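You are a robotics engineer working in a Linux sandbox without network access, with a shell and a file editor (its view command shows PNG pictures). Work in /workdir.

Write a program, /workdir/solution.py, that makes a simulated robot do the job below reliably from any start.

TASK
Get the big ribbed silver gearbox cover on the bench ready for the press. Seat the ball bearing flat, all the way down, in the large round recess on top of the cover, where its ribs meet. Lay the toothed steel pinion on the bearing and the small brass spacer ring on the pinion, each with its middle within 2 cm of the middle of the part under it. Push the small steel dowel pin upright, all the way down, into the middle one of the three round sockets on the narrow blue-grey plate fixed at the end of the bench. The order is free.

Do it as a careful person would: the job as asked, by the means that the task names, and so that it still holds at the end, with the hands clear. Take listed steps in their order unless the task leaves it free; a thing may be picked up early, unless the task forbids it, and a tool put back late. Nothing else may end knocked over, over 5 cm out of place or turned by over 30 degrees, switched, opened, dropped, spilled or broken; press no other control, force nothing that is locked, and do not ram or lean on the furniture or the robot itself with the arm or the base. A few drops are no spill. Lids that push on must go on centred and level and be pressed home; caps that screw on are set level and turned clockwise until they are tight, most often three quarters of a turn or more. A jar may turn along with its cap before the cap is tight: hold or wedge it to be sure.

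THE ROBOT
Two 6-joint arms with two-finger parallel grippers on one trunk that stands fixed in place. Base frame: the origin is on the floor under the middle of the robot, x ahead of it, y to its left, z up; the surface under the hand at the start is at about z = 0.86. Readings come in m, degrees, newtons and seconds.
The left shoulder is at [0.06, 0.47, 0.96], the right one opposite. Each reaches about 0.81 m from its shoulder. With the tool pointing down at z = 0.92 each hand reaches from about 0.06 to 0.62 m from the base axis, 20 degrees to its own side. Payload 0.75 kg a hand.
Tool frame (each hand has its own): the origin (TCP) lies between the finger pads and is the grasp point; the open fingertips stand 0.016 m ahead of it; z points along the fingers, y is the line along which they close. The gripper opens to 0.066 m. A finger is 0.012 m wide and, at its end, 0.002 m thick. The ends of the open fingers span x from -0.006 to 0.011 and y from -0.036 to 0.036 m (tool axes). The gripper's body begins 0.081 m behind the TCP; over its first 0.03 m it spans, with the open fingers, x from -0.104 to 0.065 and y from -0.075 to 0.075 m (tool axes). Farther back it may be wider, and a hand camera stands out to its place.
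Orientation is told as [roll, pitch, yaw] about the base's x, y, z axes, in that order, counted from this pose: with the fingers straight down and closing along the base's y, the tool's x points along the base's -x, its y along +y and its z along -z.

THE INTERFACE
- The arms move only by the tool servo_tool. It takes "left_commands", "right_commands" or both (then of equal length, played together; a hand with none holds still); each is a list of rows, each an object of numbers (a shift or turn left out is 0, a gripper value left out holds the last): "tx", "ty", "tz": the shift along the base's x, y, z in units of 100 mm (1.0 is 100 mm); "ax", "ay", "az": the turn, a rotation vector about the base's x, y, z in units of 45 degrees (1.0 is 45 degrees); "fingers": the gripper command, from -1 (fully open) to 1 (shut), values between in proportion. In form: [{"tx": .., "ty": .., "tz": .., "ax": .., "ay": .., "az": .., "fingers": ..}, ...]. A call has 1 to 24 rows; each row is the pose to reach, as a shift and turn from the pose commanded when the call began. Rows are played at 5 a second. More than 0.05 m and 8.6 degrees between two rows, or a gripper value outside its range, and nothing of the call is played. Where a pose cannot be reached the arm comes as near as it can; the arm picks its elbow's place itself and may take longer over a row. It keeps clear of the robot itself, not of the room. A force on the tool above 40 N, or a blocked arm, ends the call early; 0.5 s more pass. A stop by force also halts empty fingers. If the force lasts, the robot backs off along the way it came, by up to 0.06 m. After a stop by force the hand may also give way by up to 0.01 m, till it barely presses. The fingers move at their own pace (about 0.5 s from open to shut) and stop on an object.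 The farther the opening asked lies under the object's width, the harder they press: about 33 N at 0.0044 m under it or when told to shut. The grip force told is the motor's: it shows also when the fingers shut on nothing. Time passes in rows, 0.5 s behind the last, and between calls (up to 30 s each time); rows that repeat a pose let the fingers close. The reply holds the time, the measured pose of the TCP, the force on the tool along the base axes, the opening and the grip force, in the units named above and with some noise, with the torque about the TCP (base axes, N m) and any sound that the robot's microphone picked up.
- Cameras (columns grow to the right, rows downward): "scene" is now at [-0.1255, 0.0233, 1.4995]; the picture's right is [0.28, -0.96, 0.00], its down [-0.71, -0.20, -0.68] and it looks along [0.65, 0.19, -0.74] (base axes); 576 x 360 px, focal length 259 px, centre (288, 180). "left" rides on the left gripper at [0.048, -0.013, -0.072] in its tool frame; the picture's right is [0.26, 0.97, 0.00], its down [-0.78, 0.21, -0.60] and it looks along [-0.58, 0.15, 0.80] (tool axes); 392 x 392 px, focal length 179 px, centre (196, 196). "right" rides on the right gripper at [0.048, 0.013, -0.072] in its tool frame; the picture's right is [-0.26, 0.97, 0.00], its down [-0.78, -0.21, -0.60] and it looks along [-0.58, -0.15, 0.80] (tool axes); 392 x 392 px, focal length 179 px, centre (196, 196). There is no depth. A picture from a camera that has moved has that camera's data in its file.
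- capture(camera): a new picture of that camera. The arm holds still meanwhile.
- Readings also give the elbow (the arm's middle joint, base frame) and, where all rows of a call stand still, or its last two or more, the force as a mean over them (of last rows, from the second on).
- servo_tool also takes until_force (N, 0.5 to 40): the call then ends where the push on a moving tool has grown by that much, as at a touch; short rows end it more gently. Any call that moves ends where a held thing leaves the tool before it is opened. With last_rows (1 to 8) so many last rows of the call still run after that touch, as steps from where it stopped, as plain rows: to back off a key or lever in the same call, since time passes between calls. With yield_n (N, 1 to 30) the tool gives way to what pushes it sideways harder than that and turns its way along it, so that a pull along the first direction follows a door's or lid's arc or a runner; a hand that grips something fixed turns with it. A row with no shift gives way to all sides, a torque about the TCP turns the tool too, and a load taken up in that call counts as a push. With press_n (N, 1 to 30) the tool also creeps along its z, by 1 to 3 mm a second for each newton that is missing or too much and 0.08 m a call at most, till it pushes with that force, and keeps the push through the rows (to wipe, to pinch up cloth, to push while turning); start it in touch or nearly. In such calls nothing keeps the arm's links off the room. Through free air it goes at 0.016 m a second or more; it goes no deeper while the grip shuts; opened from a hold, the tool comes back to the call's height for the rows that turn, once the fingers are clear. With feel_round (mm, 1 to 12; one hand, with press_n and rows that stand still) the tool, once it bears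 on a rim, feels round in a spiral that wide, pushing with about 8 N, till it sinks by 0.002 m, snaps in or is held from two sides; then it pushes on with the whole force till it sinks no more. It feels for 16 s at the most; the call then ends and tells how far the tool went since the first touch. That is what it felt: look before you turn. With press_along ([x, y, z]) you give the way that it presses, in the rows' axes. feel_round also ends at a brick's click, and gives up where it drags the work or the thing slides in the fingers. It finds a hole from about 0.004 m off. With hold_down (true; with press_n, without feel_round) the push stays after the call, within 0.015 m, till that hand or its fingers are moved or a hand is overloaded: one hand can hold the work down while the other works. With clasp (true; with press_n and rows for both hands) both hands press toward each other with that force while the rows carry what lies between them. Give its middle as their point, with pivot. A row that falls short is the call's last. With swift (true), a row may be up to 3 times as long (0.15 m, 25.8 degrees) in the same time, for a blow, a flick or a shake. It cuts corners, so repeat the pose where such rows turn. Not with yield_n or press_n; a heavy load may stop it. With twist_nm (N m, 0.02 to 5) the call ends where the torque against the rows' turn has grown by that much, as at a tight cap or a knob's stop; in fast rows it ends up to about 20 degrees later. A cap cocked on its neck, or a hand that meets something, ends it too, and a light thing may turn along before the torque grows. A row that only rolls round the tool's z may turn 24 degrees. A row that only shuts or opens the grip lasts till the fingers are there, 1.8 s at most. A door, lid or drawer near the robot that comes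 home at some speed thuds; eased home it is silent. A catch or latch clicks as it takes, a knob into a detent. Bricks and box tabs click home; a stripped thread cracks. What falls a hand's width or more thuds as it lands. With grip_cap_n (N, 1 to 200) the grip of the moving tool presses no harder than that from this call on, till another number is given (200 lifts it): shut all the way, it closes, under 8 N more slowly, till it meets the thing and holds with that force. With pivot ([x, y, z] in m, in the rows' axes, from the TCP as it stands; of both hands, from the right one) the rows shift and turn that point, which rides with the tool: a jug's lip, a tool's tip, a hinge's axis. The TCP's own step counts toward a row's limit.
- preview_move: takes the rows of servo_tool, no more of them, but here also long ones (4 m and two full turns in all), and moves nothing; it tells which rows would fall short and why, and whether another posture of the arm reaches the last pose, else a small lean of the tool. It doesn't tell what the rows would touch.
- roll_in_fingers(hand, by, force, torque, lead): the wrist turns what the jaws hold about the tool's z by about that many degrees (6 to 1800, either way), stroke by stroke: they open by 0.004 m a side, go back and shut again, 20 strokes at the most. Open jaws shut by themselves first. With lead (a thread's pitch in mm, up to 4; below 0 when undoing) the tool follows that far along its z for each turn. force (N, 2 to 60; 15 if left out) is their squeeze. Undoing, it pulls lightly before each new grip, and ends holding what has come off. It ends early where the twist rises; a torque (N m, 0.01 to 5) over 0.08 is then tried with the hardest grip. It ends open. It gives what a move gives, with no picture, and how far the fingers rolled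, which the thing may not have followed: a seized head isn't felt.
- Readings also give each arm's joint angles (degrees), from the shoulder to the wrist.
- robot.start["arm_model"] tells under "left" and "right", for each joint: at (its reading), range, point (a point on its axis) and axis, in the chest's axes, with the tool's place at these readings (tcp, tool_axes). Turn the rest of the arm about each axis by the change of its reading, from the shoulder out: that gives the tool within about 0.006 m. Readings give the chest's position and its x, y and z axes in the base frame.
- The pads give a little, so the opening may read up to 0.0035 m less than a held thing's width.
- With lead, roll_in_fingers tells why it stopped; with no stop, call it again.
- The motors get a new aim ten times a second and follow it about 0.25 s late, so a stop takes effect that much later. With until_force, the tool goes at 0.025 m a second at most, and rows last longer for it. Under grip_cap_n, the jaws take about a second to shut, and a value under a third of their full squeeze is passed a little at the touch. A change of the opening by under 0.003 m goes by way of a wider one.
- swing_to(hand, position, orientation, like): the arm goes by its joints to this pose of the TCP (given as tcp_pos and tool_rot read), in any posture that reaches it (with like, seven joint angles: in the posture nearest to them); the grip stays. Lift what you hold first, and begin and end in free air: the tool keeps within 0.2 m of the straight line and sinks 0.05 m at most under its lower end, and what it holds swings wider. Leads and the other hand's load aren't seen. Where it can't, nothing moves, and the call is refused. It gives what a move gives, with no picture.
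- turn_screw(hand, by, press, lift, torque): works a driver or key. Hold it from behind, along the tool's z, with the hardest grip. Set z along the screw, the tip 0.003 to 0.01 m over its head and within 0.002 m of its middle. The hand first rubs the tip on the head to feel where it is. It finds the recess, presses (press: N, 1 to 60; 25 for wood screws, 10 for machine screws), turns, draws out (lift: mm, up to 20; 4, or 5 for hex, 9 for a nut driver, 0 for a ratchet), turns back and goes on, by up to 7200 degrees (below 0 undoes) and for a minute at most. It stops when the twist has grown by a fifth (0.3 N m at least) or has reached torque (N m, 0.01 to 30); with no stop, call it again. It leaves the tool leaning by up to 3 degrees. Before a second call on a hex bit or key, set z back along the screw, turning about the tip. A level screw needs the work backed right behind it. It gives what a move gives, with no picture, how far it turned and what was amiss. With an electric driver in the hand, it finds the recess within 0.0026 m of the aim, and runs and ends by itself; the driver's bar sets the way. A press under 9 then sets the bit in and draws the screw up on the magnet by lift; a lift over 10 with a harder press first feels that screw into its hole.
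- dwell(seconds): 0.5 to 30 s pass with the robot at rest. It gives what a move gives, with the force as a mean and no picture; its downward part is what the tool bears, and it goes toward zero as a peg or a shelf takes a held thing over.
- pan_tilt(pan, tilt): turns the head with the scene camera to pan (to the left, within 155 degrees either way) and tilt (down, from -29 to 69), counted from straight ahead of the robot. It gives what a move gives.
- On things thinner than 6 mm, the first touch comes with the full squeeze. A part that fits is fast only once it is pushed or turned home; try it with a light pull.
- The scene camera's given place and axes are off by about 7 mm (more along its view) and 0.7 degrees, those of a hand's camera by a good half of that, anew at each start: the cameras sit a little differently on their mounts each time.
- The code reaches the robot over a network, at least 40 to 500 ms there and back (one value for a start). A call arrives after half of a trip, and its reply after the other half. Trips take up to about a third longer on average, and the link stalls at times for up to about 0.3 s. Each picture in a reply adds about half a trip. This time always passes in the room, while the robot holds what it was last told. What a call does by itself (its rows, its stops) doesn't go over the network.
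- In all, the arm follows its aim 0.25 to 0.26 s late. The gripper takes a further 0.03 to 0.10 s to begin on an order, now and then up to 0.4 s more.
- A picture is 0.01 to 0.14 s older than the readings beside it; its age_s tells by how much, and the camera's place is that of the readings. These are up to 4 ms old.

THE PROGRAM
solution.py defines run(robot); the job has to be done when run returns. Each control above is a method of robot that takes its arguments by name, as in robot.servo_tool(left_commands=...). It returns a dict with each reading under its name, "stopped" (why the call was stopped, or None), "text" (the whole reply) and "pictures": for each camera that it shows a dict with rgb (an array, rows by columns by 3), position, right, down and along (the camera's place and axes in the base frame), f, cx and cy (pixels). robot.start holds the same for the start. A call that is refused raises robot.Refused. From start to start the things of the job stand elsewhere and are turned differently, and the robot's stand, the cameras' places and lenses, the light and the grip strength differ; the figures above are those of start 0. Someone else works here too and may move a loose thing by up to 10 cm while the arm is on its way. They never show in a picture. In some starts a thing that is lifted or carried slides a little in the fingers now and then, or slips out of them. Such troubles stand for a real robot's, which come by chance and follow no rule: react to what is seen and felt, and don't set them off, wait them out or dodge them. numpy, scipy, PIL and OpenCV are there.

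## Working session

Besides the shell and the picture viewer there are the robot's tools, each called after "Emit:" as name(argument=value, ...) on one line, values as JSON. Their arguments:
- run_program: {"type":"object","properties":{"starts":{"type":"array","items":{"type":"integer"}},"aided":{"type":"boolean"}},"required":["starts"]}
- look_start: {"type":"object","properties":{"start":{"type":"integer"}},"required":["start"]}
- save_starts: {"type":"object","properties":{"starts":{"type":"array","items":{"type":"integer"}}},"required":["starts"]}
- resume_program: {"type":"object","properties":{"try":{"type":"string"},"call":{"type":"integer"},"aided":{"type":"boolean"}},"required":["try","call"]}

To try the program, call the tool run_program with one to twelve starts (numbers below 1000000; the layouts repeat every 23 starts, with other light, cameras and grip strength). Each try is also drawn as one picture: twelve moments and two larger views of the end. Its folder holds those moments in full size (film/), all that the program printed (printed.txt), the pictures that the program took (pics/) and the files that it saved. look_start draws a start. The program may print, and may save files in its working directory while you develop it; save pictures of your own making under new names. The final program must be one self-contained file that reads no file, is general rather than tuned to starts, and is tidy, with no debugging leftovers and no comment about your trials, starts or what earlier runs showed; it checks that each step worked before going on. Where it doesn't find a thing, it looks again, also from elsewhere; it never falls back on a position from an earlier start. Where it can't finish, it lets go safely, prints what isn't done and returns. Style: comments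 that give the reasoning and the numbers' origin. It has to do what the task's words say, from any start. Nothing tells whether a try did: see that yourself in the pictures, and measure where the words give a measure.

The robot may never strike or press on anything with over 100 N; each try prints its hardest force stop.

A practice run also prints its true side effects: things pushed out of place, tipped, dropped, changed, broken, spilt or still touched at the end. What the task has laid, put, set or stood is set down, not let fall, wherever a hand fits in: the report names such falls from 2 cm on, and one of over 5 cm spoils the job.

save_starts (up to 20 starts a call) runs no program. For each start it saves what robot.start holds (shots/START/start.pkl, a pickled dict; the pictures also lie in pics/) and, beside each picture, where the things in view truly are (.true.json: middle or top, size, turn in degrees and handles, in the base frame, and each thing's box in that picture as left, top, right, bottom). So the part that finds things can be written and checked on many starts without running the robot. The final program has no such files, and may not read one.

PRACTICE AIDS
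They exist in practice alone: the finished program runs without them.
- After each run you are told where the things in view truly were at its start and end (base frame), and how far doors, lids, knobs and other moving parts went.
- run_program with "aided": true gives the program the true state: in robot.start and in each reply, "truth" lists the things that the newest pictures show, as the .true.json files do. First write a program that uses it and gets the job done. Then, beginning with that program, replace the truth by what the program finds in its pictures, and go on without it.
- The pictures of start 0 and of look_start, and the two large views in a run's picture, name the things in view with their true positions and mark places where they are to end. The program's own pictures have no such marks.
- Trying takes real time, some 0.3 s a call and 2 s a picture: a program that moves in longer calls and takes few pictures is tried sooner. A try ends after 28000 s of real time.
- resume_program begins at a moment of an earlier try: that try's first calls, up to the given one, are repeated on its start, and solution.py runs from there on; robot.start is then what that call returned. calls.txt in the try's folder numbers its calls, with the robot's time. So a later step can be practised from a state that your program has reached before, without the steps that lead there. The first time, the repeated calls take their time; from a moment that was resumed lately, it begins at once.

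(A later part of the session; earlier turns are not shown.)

View /workdir/v/a.png

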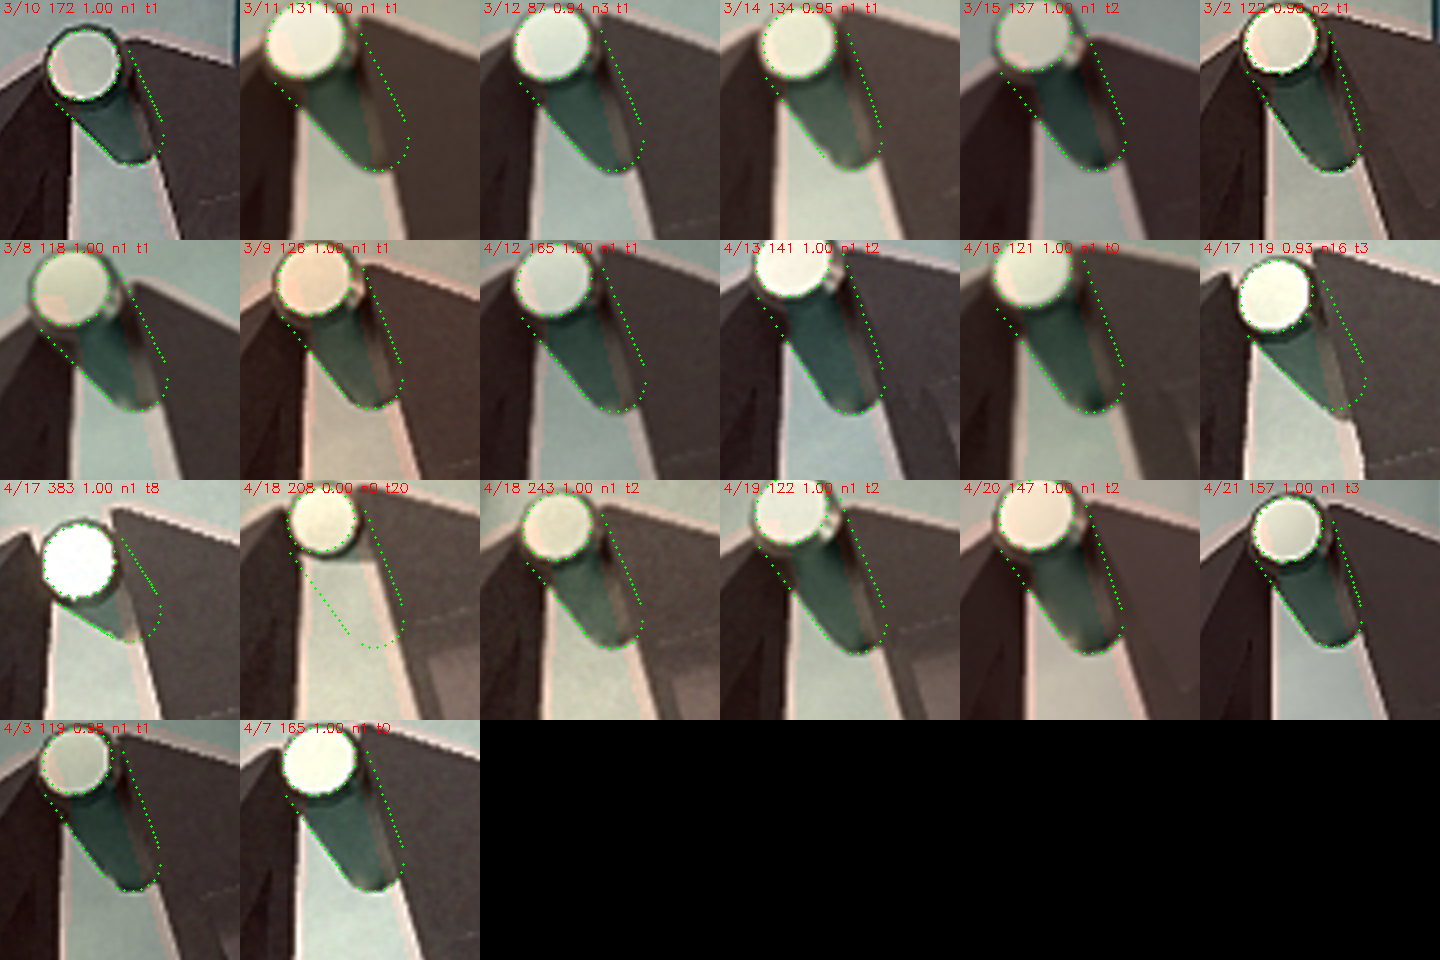

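```bash
cd /workdir; ls; wc -l src/*; cat dev/build.sh
```

```text
__pycache__
dev
pics
runs
shots
solution.py
src
start0
v
   92 src/1_geometry.py
  154 src/2_shapes.py
  196 src/3_view.py
  278 src/4_arm.py
   70 src/5_plan.py
  565 src/6_job.py
 1355 total
#!/bin/bash
# build.sh            -> clean program; build.sh hook -> with logging; build.sh FILE -> library + FILE + logging
cd /workdir
if [ -z "$1" ]; then cat src/*.py > solution.py; elif [ "$1" = hook ]; then cat src/*.py dev/hook.py > solution.py; else cat src/*.py $1 dev/hook.py > solution.py; fi
python3 -m py_compile solution.py
```

```bash
cd /workdir; cat src/1_geometry.py src/2_shapes.py
```

```text
"""Get the gearbox cover ready for the press.

The left arm seats the bearing and lays the pinion and the spacer on it; the
right arm stands the dowel pin in the middle socket.

The arms read a centimetre or more wrong, while the bearing has 0.5 mm of play
and the pin 1 mm.  So the head camera only tells roughly where things are.
All fine work goes by the hand cameras: an edge model of each part is fitted to
the picture, which gives its pose against the fingers seen in the same camera.
Lengths are in metres, except in the tables of the parts' shapes (millimetres).
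"""
import itertools

import cv2
import numpy as np

MM = 0.001
DEG = np.pi / 180
UP = np.array([0.0, 0.0, 1.0])
BENCH = 0.86    # height of the bench top, as the robot's description gives it


class Trouble(Exception):
    """A step did not work out; the caller looks again and retries."""


# ---------------------------------------------------------------- geometry

def turn(vector):
    """Rotation matrix of a rotation vector."""
    return cv2.Rodrigues(np.array(vector, float))[0]


def turn_vector(rotation):
    """Rotation vector of a rotation matrix."""
    skew = (rotation - rotation.T)[[2, 0, 1], [1, 2, 0]] / 2
    sine, cosine = np.linalg.norm(skew), (np.trace(rotation) - 1) / 2
    if sine < 1e-6:
        return skew if cosine > 0 else cv2.Rodrigues(rotation.copy())[0].ravel()
    return skew * np.arctan2(sine, cosine) / sine


def pose(place=(0, 0, 0), rotation=np.eye(3)):
    """4 x 4 pose; rounded axes are squared up."""
    u, _, vt = np.linalg.svd(rotation)
    out = np.eye(4)
    out[:3, :3], out[:3, 3] = u @ vt, place
    return out


inverse = np.linalg.inv


def carry(frame, points):
    """Points given in a frame, told in the frame's parent."""
    return np.asarray(points) @ frame[:3, :3].T + frame[:3, 3]


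def raised(frame, height):
    return pose(height * UP) @ frame


def gap(goal, frame):
    """Shift and turn (base axes) that take frame to goal."""
    return np.r_[goal[:3, 3] - frame[:3, 3], turn_vector(goal[:3, :3] @ frame[:3, :3].T)]


def nudged(frame, step):
    """The frame shifted, and turned about its own origin."""
    return pose(frame[:3, 3] + step[:3], turn(step[3:]) @ frame[:3, :3])


def levelling(axis):
    """The shortest turn that takes an axis straight up."""
    normal = np.cross(axis, UP)
    sine = np.linalg.norm(normal)
    return turn(normal * np.arctan2(sine, axis[2]) / max(sine, 1e-9))


def slant(frame):
    return np.arccos(np.clip(frame[2, 2], -1, 1))


def facing(heading, lean, spin=0.0):
    """Tool axes: fingers down, leaning forward towards heading, spun about their length."""
    return turn(heading * UP) @ turn([0, -lean, 0]) @ np.diag([-1.0, 1, -1]) @ turn(spin * UP)


def wrapped(angle):
    return (angle + np.pi) % (2 * np.pi) - np.pi


# ------------------------------------------------------------------ shapes
# A shape is a table of edge samples: the point, the direction from the bright
# side of the edge to the dark one, and the edge's own direction.  Flat machined
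# tops show brighter than the bevels, walls and holes round them, so most edges
# are the borders of top faces.  The sizes were measured on close-up pictures.

DISC, HOLE = 1, -1


def circle(radius, z, kind, x=0.0, y=0.0, span=(0, 360), step=3.0):
    count = max(10, int((span[1] - span[0]) * DEG * radius / step))
    angle = (span[0] + (np.arange(count) + 0.5) * (span[1] - span[0]) / count) * DEG
    out = np.c_[np.cos(angle), np.sin(angle), np.zeros(count)]
    return np.c_[([x, y, z] + radius * out) * MM, kind * out, np.cross(UP, out)]


def line(start, end, dark, step=3.0):
    run = np.subtract(end, start)
    length = np.linalg.norm(run)
    count = max(3, int(length / step))
    points = start + run * (np.arange(count)[:, None] + 0.5) / count
    return np.c_[points * MM, np.tile(np.r_[dark, run / length], (count, 1))]


RECESS_EDGES = np.vstack([circle(21.8, 0, HOLE), circle(36.95, 12.2, HOLE), circle(43.2, 12.2, DISC)])
BOLT_BOSSES = [(-122.1, -190.3), (-136.0, -60.0), (-133.3, 59.5), (-81.4, 121.0), (-5.2, 145.6),
               (72.4, 125.9), (127.3, 68.3), (143.7, -15.2), (113.8, -89.4)]


def cover_edges():
    """The cover's top, from the middle of the recess's floor."""
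    edges = [RECESS_EDGES, circle(12.85, 8.2, HOLE, -84.9, -18.0), circle(17.05, 8.2, DISC, -84.9, -18.0)]
    for x, y in BOLT_BOSSES:
        edges += [circle(11.3, -11.6, DISC, x, y), circle(5.05, -11.6, HOLE, x, y)]
    for x, y in [(-18.4, 106.4), (103.6, -27.9), (-99.7, -70.3), (-74.8, -140.5), (69.2, 82.4)]:
        edges += [circle(8.6, 8.0, DISC, x, y), circle(3.75, 8.0, HOLE, x, y)]        # inner bosses
    for x, y in [(-27.7, 48.5), (48.5, 27.7), (28.2, -48.3)]:
        edges.append(circle(6.5, 18.5, DISC, x, y))
    # The keyhole-shaped wall round the recess: arcs between those three studs, and three sides.
    for span in [(-120, -75), (-50, 18), (42, 108)]:
        edges += [circle(52.95, 17.05, HOLE, span=span), circle(57.55, 17.05, DISC, span=span)]
    for half, end, out in [(40.4, -119.9, -1), (44.8, -124.5, 1)]:
        edges.append(line((end, -33, 17.05), (end, 33, 17.05), (-out, 0, 0)))
        edges += [line((-108, side * half, 17.05), (-45, side * half, 17.05), (0, side * out, 0))
                  for side in (1, -1)]
    return np.vstack(edges)


def socket_edges(x):
    return np.vstack([circle(19.05, 24, DISC, x, step=2), circle(8.05, 24, HOLE, x, step=2)])


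def plate_edges(eye, _up):
    """Three sockets in a row along x, from the floor of the middle one; the plate is darker than the bench."""
    edges = [socket_edges(x) for x in (-65, 0, 65)]
    for side in (1, -1):
        # A side that faces the eye shows down to the bench, any other to the foot of its bevel.
        zx, zy = np.where(side * eye[:2] / MM > [100, 35], -6, -1)
        edges += [line((side * 100, -28, zx), (side * 100, 28, zx), (-side, 0, 0), 4),
                  line((-92, side * 34.9, zy), (92, side * 34.9, zy), (0, -side, 0), 4)]
    return np.vstack(edges)


def finger_edges(opening):
    """Outline of the black fingers in the tool frame: tip, back edge and front ridge of each."""
    edges = []
    for side in (1, -1):
        def at(x, y, z):
            return x, side * (opening / MM / 2 + y), z
        edges += [line(at(-2, 0, 14.8), at(5, 0, 15.3), (0, 0, -1), 0.6),
                  line(at(-2, 0.3, 12), at(-20.7, 5.5, -40), (1, 0, 0), 1.8),
                  line(at(8.9, 3.1, 14), at(13, 11.1, -5.5), (-1, 0, 0), 1)]
    return np.vstack(edges)


def pin_edges(eye, up):
    """The 12 x 50 mm pin (axis x, from its middle) as seen from eye: a dark outline."""
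    eye = eye / MM
    distance = np.hypot(*eye[1:])
    towards = np.arctan2(eye[2], eye[1])
    graze = np.arccos(min(6 / distance, 1))
    edges = []
    for angle in (towards - graze, towards + graze):
        out = np.array([0, np.cos(angle), np.sin(angle)])
        edges.append(line(6 * out - [23, 0, 0], 6 * out + [23, 0, 0], -out, 1.5))
    for end in (1, -1):
        if end * up[0] > 0.7:   # an end face that looks up shows as a bright disc
            edges.append(PIN_TOP.edges(eye, up)[:, [2, 0, 1, 5, 3, 4, 8, 6, 7]] + np.eye(9)[0] * 25 * end * MM)
            continue
        # An end that faces the eye shows the far half of its rim as outline, the other end the near half.
        angle = towards + np.pi * (end * eye[0] > 25) + np.linspace(-1, 1, 15)
        out = np.c_[np.zeros(15), np.cos(angle), np.sin(angle)]
        edges.append(np.c_[(5.6 * out + [24.3 * end, 0, 0]) * MM, -out - [end, 0, 0], np.cross([1, 0, 0], out)])
    return np.vstack(edges)


def finger_hull(opening, side):
    """Points on the four long edges of one wedge-shaped finger, in the tool frame."""
    back = np.arange(0, 80, 10.0)       # distance from the tip; the slopes are those of finger_edges
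    return np.vstack([np.c_[x, side * (opening / MM / 2 + y), 15.5 - back] * MM
                      for x in (-1 - 0.36 * back, 8.6 + 0.21 * back) for y in (0.1 * back, 2.5 + 0.41 * back)])


def block(corners, margin, top):
    """An upright obstacle: a polygon (or line, or point) grown by margin, and the height of its top."""
    return np.c_[corners, np.full(len(corners), top)] * MM, margin * MM


class Shape:
    def __init__(self, name, edges, level=BENCH, height=0.0, radius=0.0, bore=0.0, brass=False, blocks=()):
        self.name, self.brass, self.blocks = name, brass, blocks
        self.edges = edges if callable(edges) else lambda eye, up: edges
        self.level = level      # height of the shape's origin while it lies on the bench
        self.height, self.radius, self.bore = height * MM, radius * MM, bore * MM

    def hull(self, frame):
        """Points round both ends of a round part."""
        rims = [circle(self.radius / MM + 1, z, DISC, step=8)[:, :3] for z in (0, self.height / MM)]
        points = np.vstack(rims)
        return carry(frame, points[:, [2, 0, 1]] - [self.height / 2, 0, 0] if self is PIN else points)

    def bulk(self, frame):
        """Points round all of a thing, from its top down to the bench."""
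        tops = carry(frame, np.vstack([corners + circle(margin / MM + 3, 0, DISC, step=8)[:, None, :3]
                                       for corners, margin in self.blocks for corners in corners]).reshape(-1, 3))
        return np.vstack([tops, tops * [1, 1, 0] + BENCH * UP])


def ring(name, height, radius, bore, circles, brass=False):
    """A ring-shaped part, from the middle of its underside."""
    edges = np.vstack([circle(r, height, kind, step=2) for r, kind in circles])
    return Shape(name, edges, BENCH, height, radius, bore, brass, [block([(0, 0)], radius, height)])


# The height of the cover and of the plate is the depth of the hole that takes a part.
WALL = [(-122, -43), *(circle(55.3, 0, DISC, span=(-140, 140), step=20)[:, :2] / MM), (-122, 43), (-122, -43)]
COVER = Shape("cover", cover_edges(), BENCH + 0.051, height=12.2, blocks=[
    block(BOLT_BOSSES + [(30, -140), (64, -242), (-55, -240)], 10, -11),    # flange
    block([(0, 0)], 112, 8), block([(-50, -175), (10, -175)], 28, 10),      # ribbed dome, oval collar
    block([(0, 0)], 43, 12.2), block(WALL + WALL[::-1], 6, 18)])            # rim; there and back, WALL stays hollow
PLATE = Shape("socket plate", plate_edges, BENCH + 0.008, height=24, blocks=[
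    block([(-100, -35), (100, -35), (100, 35), (-100, 35)], 0, 2), block([(-65, 0), (65, 0)], 20, 24)])
PIN = Shape("dowel pin", pin_edges, BENCH + 0.006, height=50, radius=6, blocks=[block([(-22, 0), (22, 0)], 6, 6)])
BEARING = ring("ball bearing", 17, 36, 17.5, [(35.2, DISC), (31.1, HOLE), (22.3, DISC), (18.35, HOLE)])
PINION = ring("pinion", 22, 36, 12.5, [(24.4, HOLE), (19.75, DISC), (13.15, HOLE)])
SPACER = ring("spacer ring", 12, 19, 10.5, [(18.6, DISC), (10.95, HOLE)], brass=True)

PIN_TOP = Shape("pin's top", circle(4.6, 0, DISC, step=0.6), radius=6)

# Features that are quick to search for because they look the same however their owner is turned.
RECESS = Shape("recess", RECESS_EDGES, COVER.level)
SOCKET = Shape("socket", socket_edges(0), PLATE.level)
```

```bash
cd /workdir; cat src/3_view.py
```

```text
# ------------------------------------------------------------------ vision

# Shares of a shape's edge samples that agree with a picture.  A thing in full view gets 70 % or more, between
# the fingers 60 %, in their shadow down to 41 %.  Anything else gets under 36 % near the expected pose, under
# 50 % in a wide search, and up to 55 % when a ring may take any height and tilt.
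FAINT, CLEAR, SURE = 0.38, 0.5, 0.62


def sample(image, pixels):
    pixels = pixels.astype(np.float32)
    return cv2.remap(image, pixels[..., 0], pixels[..., 1], cv2.INTER_LINEAR)


def camera_pose(picture):
    return pose(picture["position"], np.array([picture[k] for k in ("right", "down", "along")]).T)


def spread(shift, rise, tilt, spin):
    """Covariance of a pose from its standard deviations."""
    return np.diag(np.square([shift, shift, rise, tilt, tilt, spin]))


def ladder(half, step):
    """Even steps from 0 to either side, as far as half."""
    return np.arange(-(half // step), half // step + 1) * step


def lattice(half, step, rises=(0.0,)):
    """Shifts that fill a square or rectangle, ordered in tiles of 5 cm."""
    sides = [ladder(h, step) for h in np.broadcast_to(half, 2)]
    shifts = np.stack(np.meshgrid(*sides, rises), -1).reshape(-1, 3)
    return shifts[np.lexsort(np.floor(shifts[:, :2].T / 0.05))]


def tilts(*degrees):
    """Rotation vectors: no turn, and tilts by each of these angles to six sides."""
    return [np.zeros(3)] + [turn(side * DEG * UP)[0] * angle * DEG for angle in degrees for side in range(0, 360, 60)]


def best_poses(table, frames, shifts, count, apart):
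    """The highest peaks in a table of scores (frames by shifts), each with its pose."""
    scores, best = table.max(0), []
    for _ in range(count):
        at = scores.argmax()
        best.append((scores[at], pose(shifts[at]) @ frames[table[:, at].argmax()]))
        scores[np.linalg.norm(shifts[:, :2] - shifts[at, :2], axis=1) < apart] = -np.inf
    return best


class Fit:
    """A shape's pose, its covariance, and how many of the edge samples in view agree with it."""

    def __init__(self, frame, cover, hits, seen):
        self.pose, self.cover, self.hits = frame, cover, hits
        self.share = hits / seen if hits > 25 else 0.0


class View:
    """A picture and the pose of the camera that took it."""

    def __init__(self, picture, camera):
        self.camera, self.focal = camera, picture["f"]
        self.middle = np.array([picture["cx"], picture["cy"]]) - 0.5    # pixel centres are whole numbers here
        # Bench and cover are grey and fill most of a picture: balanced on them, any light gives the same colours.
        rgb = picture["rgb"].astype(np.float32)
        light = rgb.sum(2)
        rgb *= 170 / np.median(rgb[light >= np.percentile(light, 60)], 0)
        red, green, blue = np.moveaxis(rgb, 2, 0)
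        self.grey = 0.3 * red + 0.59 * green + 0.11 * blue
        self.yellow = 0.7 * red + 0.3 * green - blue    # singles out brass, but its edges are less sharp
        self.hidden = np.zeros(light.shape, bool)
        self.hidden[:3] = self.hidden[-3:] = self.hidden[:, :3] = self.hidden[:, -3:] = True
        self.gradients = {}

    def hide(self, points):
        """Leave what the hull of some points covers out of later fits."""
        pixels = np.clip(self.project(points), -2000, 2000).astype(np.int32)
        mask = cv2.fillConvexPoly(np.zeros(self.hidden.shape, np.uint8), cv2.convexHull(pixels), 1)
        self.hidden |= cv2.dilate(mask, np.ones((5, 5))) > 0
        self.gradients = {}

    def project(self, points):
        local = (points - self.camera[:3, 3]) @ self.camera[:3, :3]
        return local[..., :2] / np.maximum(local[..., 2:], 0.005) * self.focal + self.middle

    def blocked(self, pixels):
        column, row = np.clip(np.round(pixels), 0, np.array(self.hidden.shape[::-1]) - 1).astype(int).T
        return self.hidden[row, column]

    def edges(self, shape, frame):
        return shape.edges((self.camera[:3, 3] - frame[:3, 3]) @ frame[:3, :3], frame[2, :3])

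    def outline(self, edges, frame):
        """The edge samples in the picture, and the picture's normals towards their dark sides."""
        points = carry(frame, edges[:, :3])
        pixels = self.project(points)
        dark, along = (self.project(points + 1e-4 * edges[:, k:k + 3] @ frame[:3, :3].T) - pixels for k in (3, 6))
        normals = np.c_[-along[:, 1], along[:, 0]]
        normals *= (np.sign((normals * dark).sum(1)) / (np.linalg.norm(normals, axis=1) + 1e-12))[:, None]
        return pixels, normals

    def nearest_edges(self, image, pixels, normals, reach):
        """Along each normal the best fall in brightness: its distance, its weight, and whether it is in view."""
        steps = np.arange(-reach - 1, reach + 1.01, 0.5)
        profile = sample(image, pixels[:, None] + steps[:, None] * normals[:, None])
        fall, steps = profile[:, :-2] - profile[:, 2:], steps[2:-2]
        before, here, after = fall[:, :-2], fall[:, 1:-1], fall[:, 2:]
        peak = (here >= before) & (here > after)
        # Past a clear contrast, being near counts for more than being strong.
        merit = peak * np.minimum(here, 25 + 0.2 * here) * np.exp(-0.5 * (steps / reach) ** 2)
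        best = np.arange(len(pixels)), merit.argmax(1)
        bend = np.minimum(before[best] - 2 * here[best] + after[best], -1e-3)
        distance = steps[best[1]] + np.clip(0.25 * (before[best] - after[best]) / bend, -0.5, 0.5)
        seen = ~self.blocked(pixels) & ~self.blocked(pixels + distance[:, None] * normals)
        return distance, (seen & peak[best]) * np.clip((here[best] - 3) / 15, 0, 1), seen

    def fit(self, shape, frame, expected, prior, reaches):
        """Move a shape from frame till its edges lie on the picture's.  prior: covariance of the expected pose."""
        image = cv2.GaussianBlur(self.grey + 0.8 * self.yellow * shape.brass, (0, 0), 0.6)
        stiffness = inverse(prior)
        for reach in reaches:
            edges = self.edges(shape, frame)
            pixels, normals = self.outline(edges, frame)
            distance, weight, seen = self.nearest_edges(image, pixels, normals, reach)
            found = pixels + distance[:, None] * normals
            if shape.brass:     # a steel hub of the same size does not count
                weight *= sample(self.yellow, (found - 2 * normals)[None])[0] > 30
            for width in (reach / 2, reach / 3, reach / 4, reach / 4):
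                points = carry(frame, edges[:, :3])
                miss = ((found - self.project(points)) * normals).sum(1)
                local = (points - self.camera[:3, 3]) @ self.camera[:3, :3]
                depth = np.maximum(local[:, 2:], 0.005)
                slope = np.c_[normals, -(normals * local[:, :2]).sum(1, keepdims=True) / depth]
                slope = slope * self.focal / depth @ self.camera[:3, :3].T
                jacobian = np.c_[slope, np.cross(points - frame[:3, 3], slope)]
                # Samples scatter by 0.3 px, but neighbours err together, so each counts as 0.7 px.
                trust = weight / (1 + (miss / width) ** 2) ** 2 / 0.7 ** 2
                cover = inverse(jacobian.T @ (jacobian * trust[:, None]) + stiffness)
                frame = nudged(frame, cover @ (jacobian.T @ (trust * miss) + stiffness @ gap(expected, frame)))
        return Fit(frame, cover, int(((weight > 0.2) & (np.abs(miss) < 0.8)).sum()), int(seen.sum()))

    def scores(self, shape, frame, shifts, blur, samples):
        """For each shift of the shape, how well the picture's gradients agree with its edges (1 at best)."""
        if (shape.brass, blur) not in self.gradients:
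            smooth = cv2.GaussianBlur(self.yellow if shape.brass else self.grey, (0, 0), blur)
            gradient = np.dstack([cv2.Sobel(smooth, -1, 1, 0), cv2.Sobel(smooth, -1, 0, 1)]) / 8
            gradient *= (~self.hidden / (np.linalg.norm(gradient, axis=2) + 4))[..., None]
            self.gradients[shape.brass, blur] = gradient
        out = []
        for part in np.array_split(shifts, len(shifts) // 600 + 1):     # the outline changes little within a part
            middle = pose(part.mean(0)) @ frame
            edges = self.edges(shape, middle)
            edges = edges[np.linspace(0, len(edges) - 1, min(samples, len(edges))).astype(int)]
            pixels = self.project(carry(frame, edges[:, :3]) + part[:, None])
            agreement = sample(self.gradients[shape.brass, blur], pixels) * self.outline(edges, middle)[1]
            out.append(-agreement.sum(2).mean(1))
        return np.concatenate(out)

    def search(self, shape, frames, shifts, count=3, apart=0.006, blur=1.2, samples=100):
        """The best few poses of a shape among all shifts of all frames, with their scores."""
        table = np.array([self.scores(shape, frame, shifts, blur, samples) for frame in frames])
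        return best_poses(table, frames, shifts, count, apart)

    def dashes(self, middle, half, count):
        """The best few poses of a pin-sized mark on bare bench, with their scores (1 at best).

        From afar the pin shows no steady edges: its shine depends on the light and on how it is turned.
        """
        x, y = np.meshgrid(*(ladder(h, 2 * MM) for h in half))
        points = middle + np.dstack([x, y, 0 * x])
        pixels = self.project(points)
        plan = sample(self.grey, pixels)    # the bench as from straight above
        plain = cv2.medianBlur(np.clip(plan, 0, 255).astype(np.uint8), 25)
        marked = np.clip((np.abs(plan - plain) - 6) / 16, 0, 1)     # the picture's grain stays under 6
        marked[plain < 100] = 1
        marked[self.blocked(pixels.reshape(-1, 2)).reshape(x.shape)] = 0
        square = np.dstack(np.meshgrid(*[ladder(50, 2)] * 2))
        angles, table = np.arange(0, 180, 10) * DEG, []
        for angle in angles:
            # Both halves of the pin have to be marked, and nothing beside it or beyond its ends.
            boxes = [(np.abs(square @ turn(angle * UP)[:2, :2] - np.multiply(place, side)) < size).all(2)
                     for place, size in [((12, 0), (12, 7)), ((0, 20), (25, 5)), ((40, 0), (6, 14))] for side in (1, -1)]
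            means = [cv2.filter2D(marked, -1, box / box.sum(), borderType=cv2.BORDER_REPLICATE) for box in boxes]
            table.append(np.min(means[:2], 0) - 2.5 * np.max(means[2:], 0))
        table, points = np.reshape(table, (len(angles), -1)), points.reshape(-1, 3)
        return best_poses(table, [pose(rotation=turn(angle * UP)) for angle in angles], points, count, 0.03)

    def best_fit(self, shape, expected, prior, shifts, turns=(np.zeros(3),), start=None):
        """Search among shifts and turns of start (or of the expected pose), and fit the best candidates."""
        start = expected if start is None else start
        reaches = (5, 3, 2, 2, 1.5) if shape.radius else (8, 6, 4, 3, 2, 2, 1.5)    # big things start farther off
        found = self.search(shape, [nudged(start, np.r_[0, 0, 0, vector]) for vector in turns], shifts)
        fits = [self.fit(shape, frame, expected, prior, reaches) for _, frame in [(0, start), *found]]
        return max(fits, key=lambda fit: fit.hits * fit.share)
```

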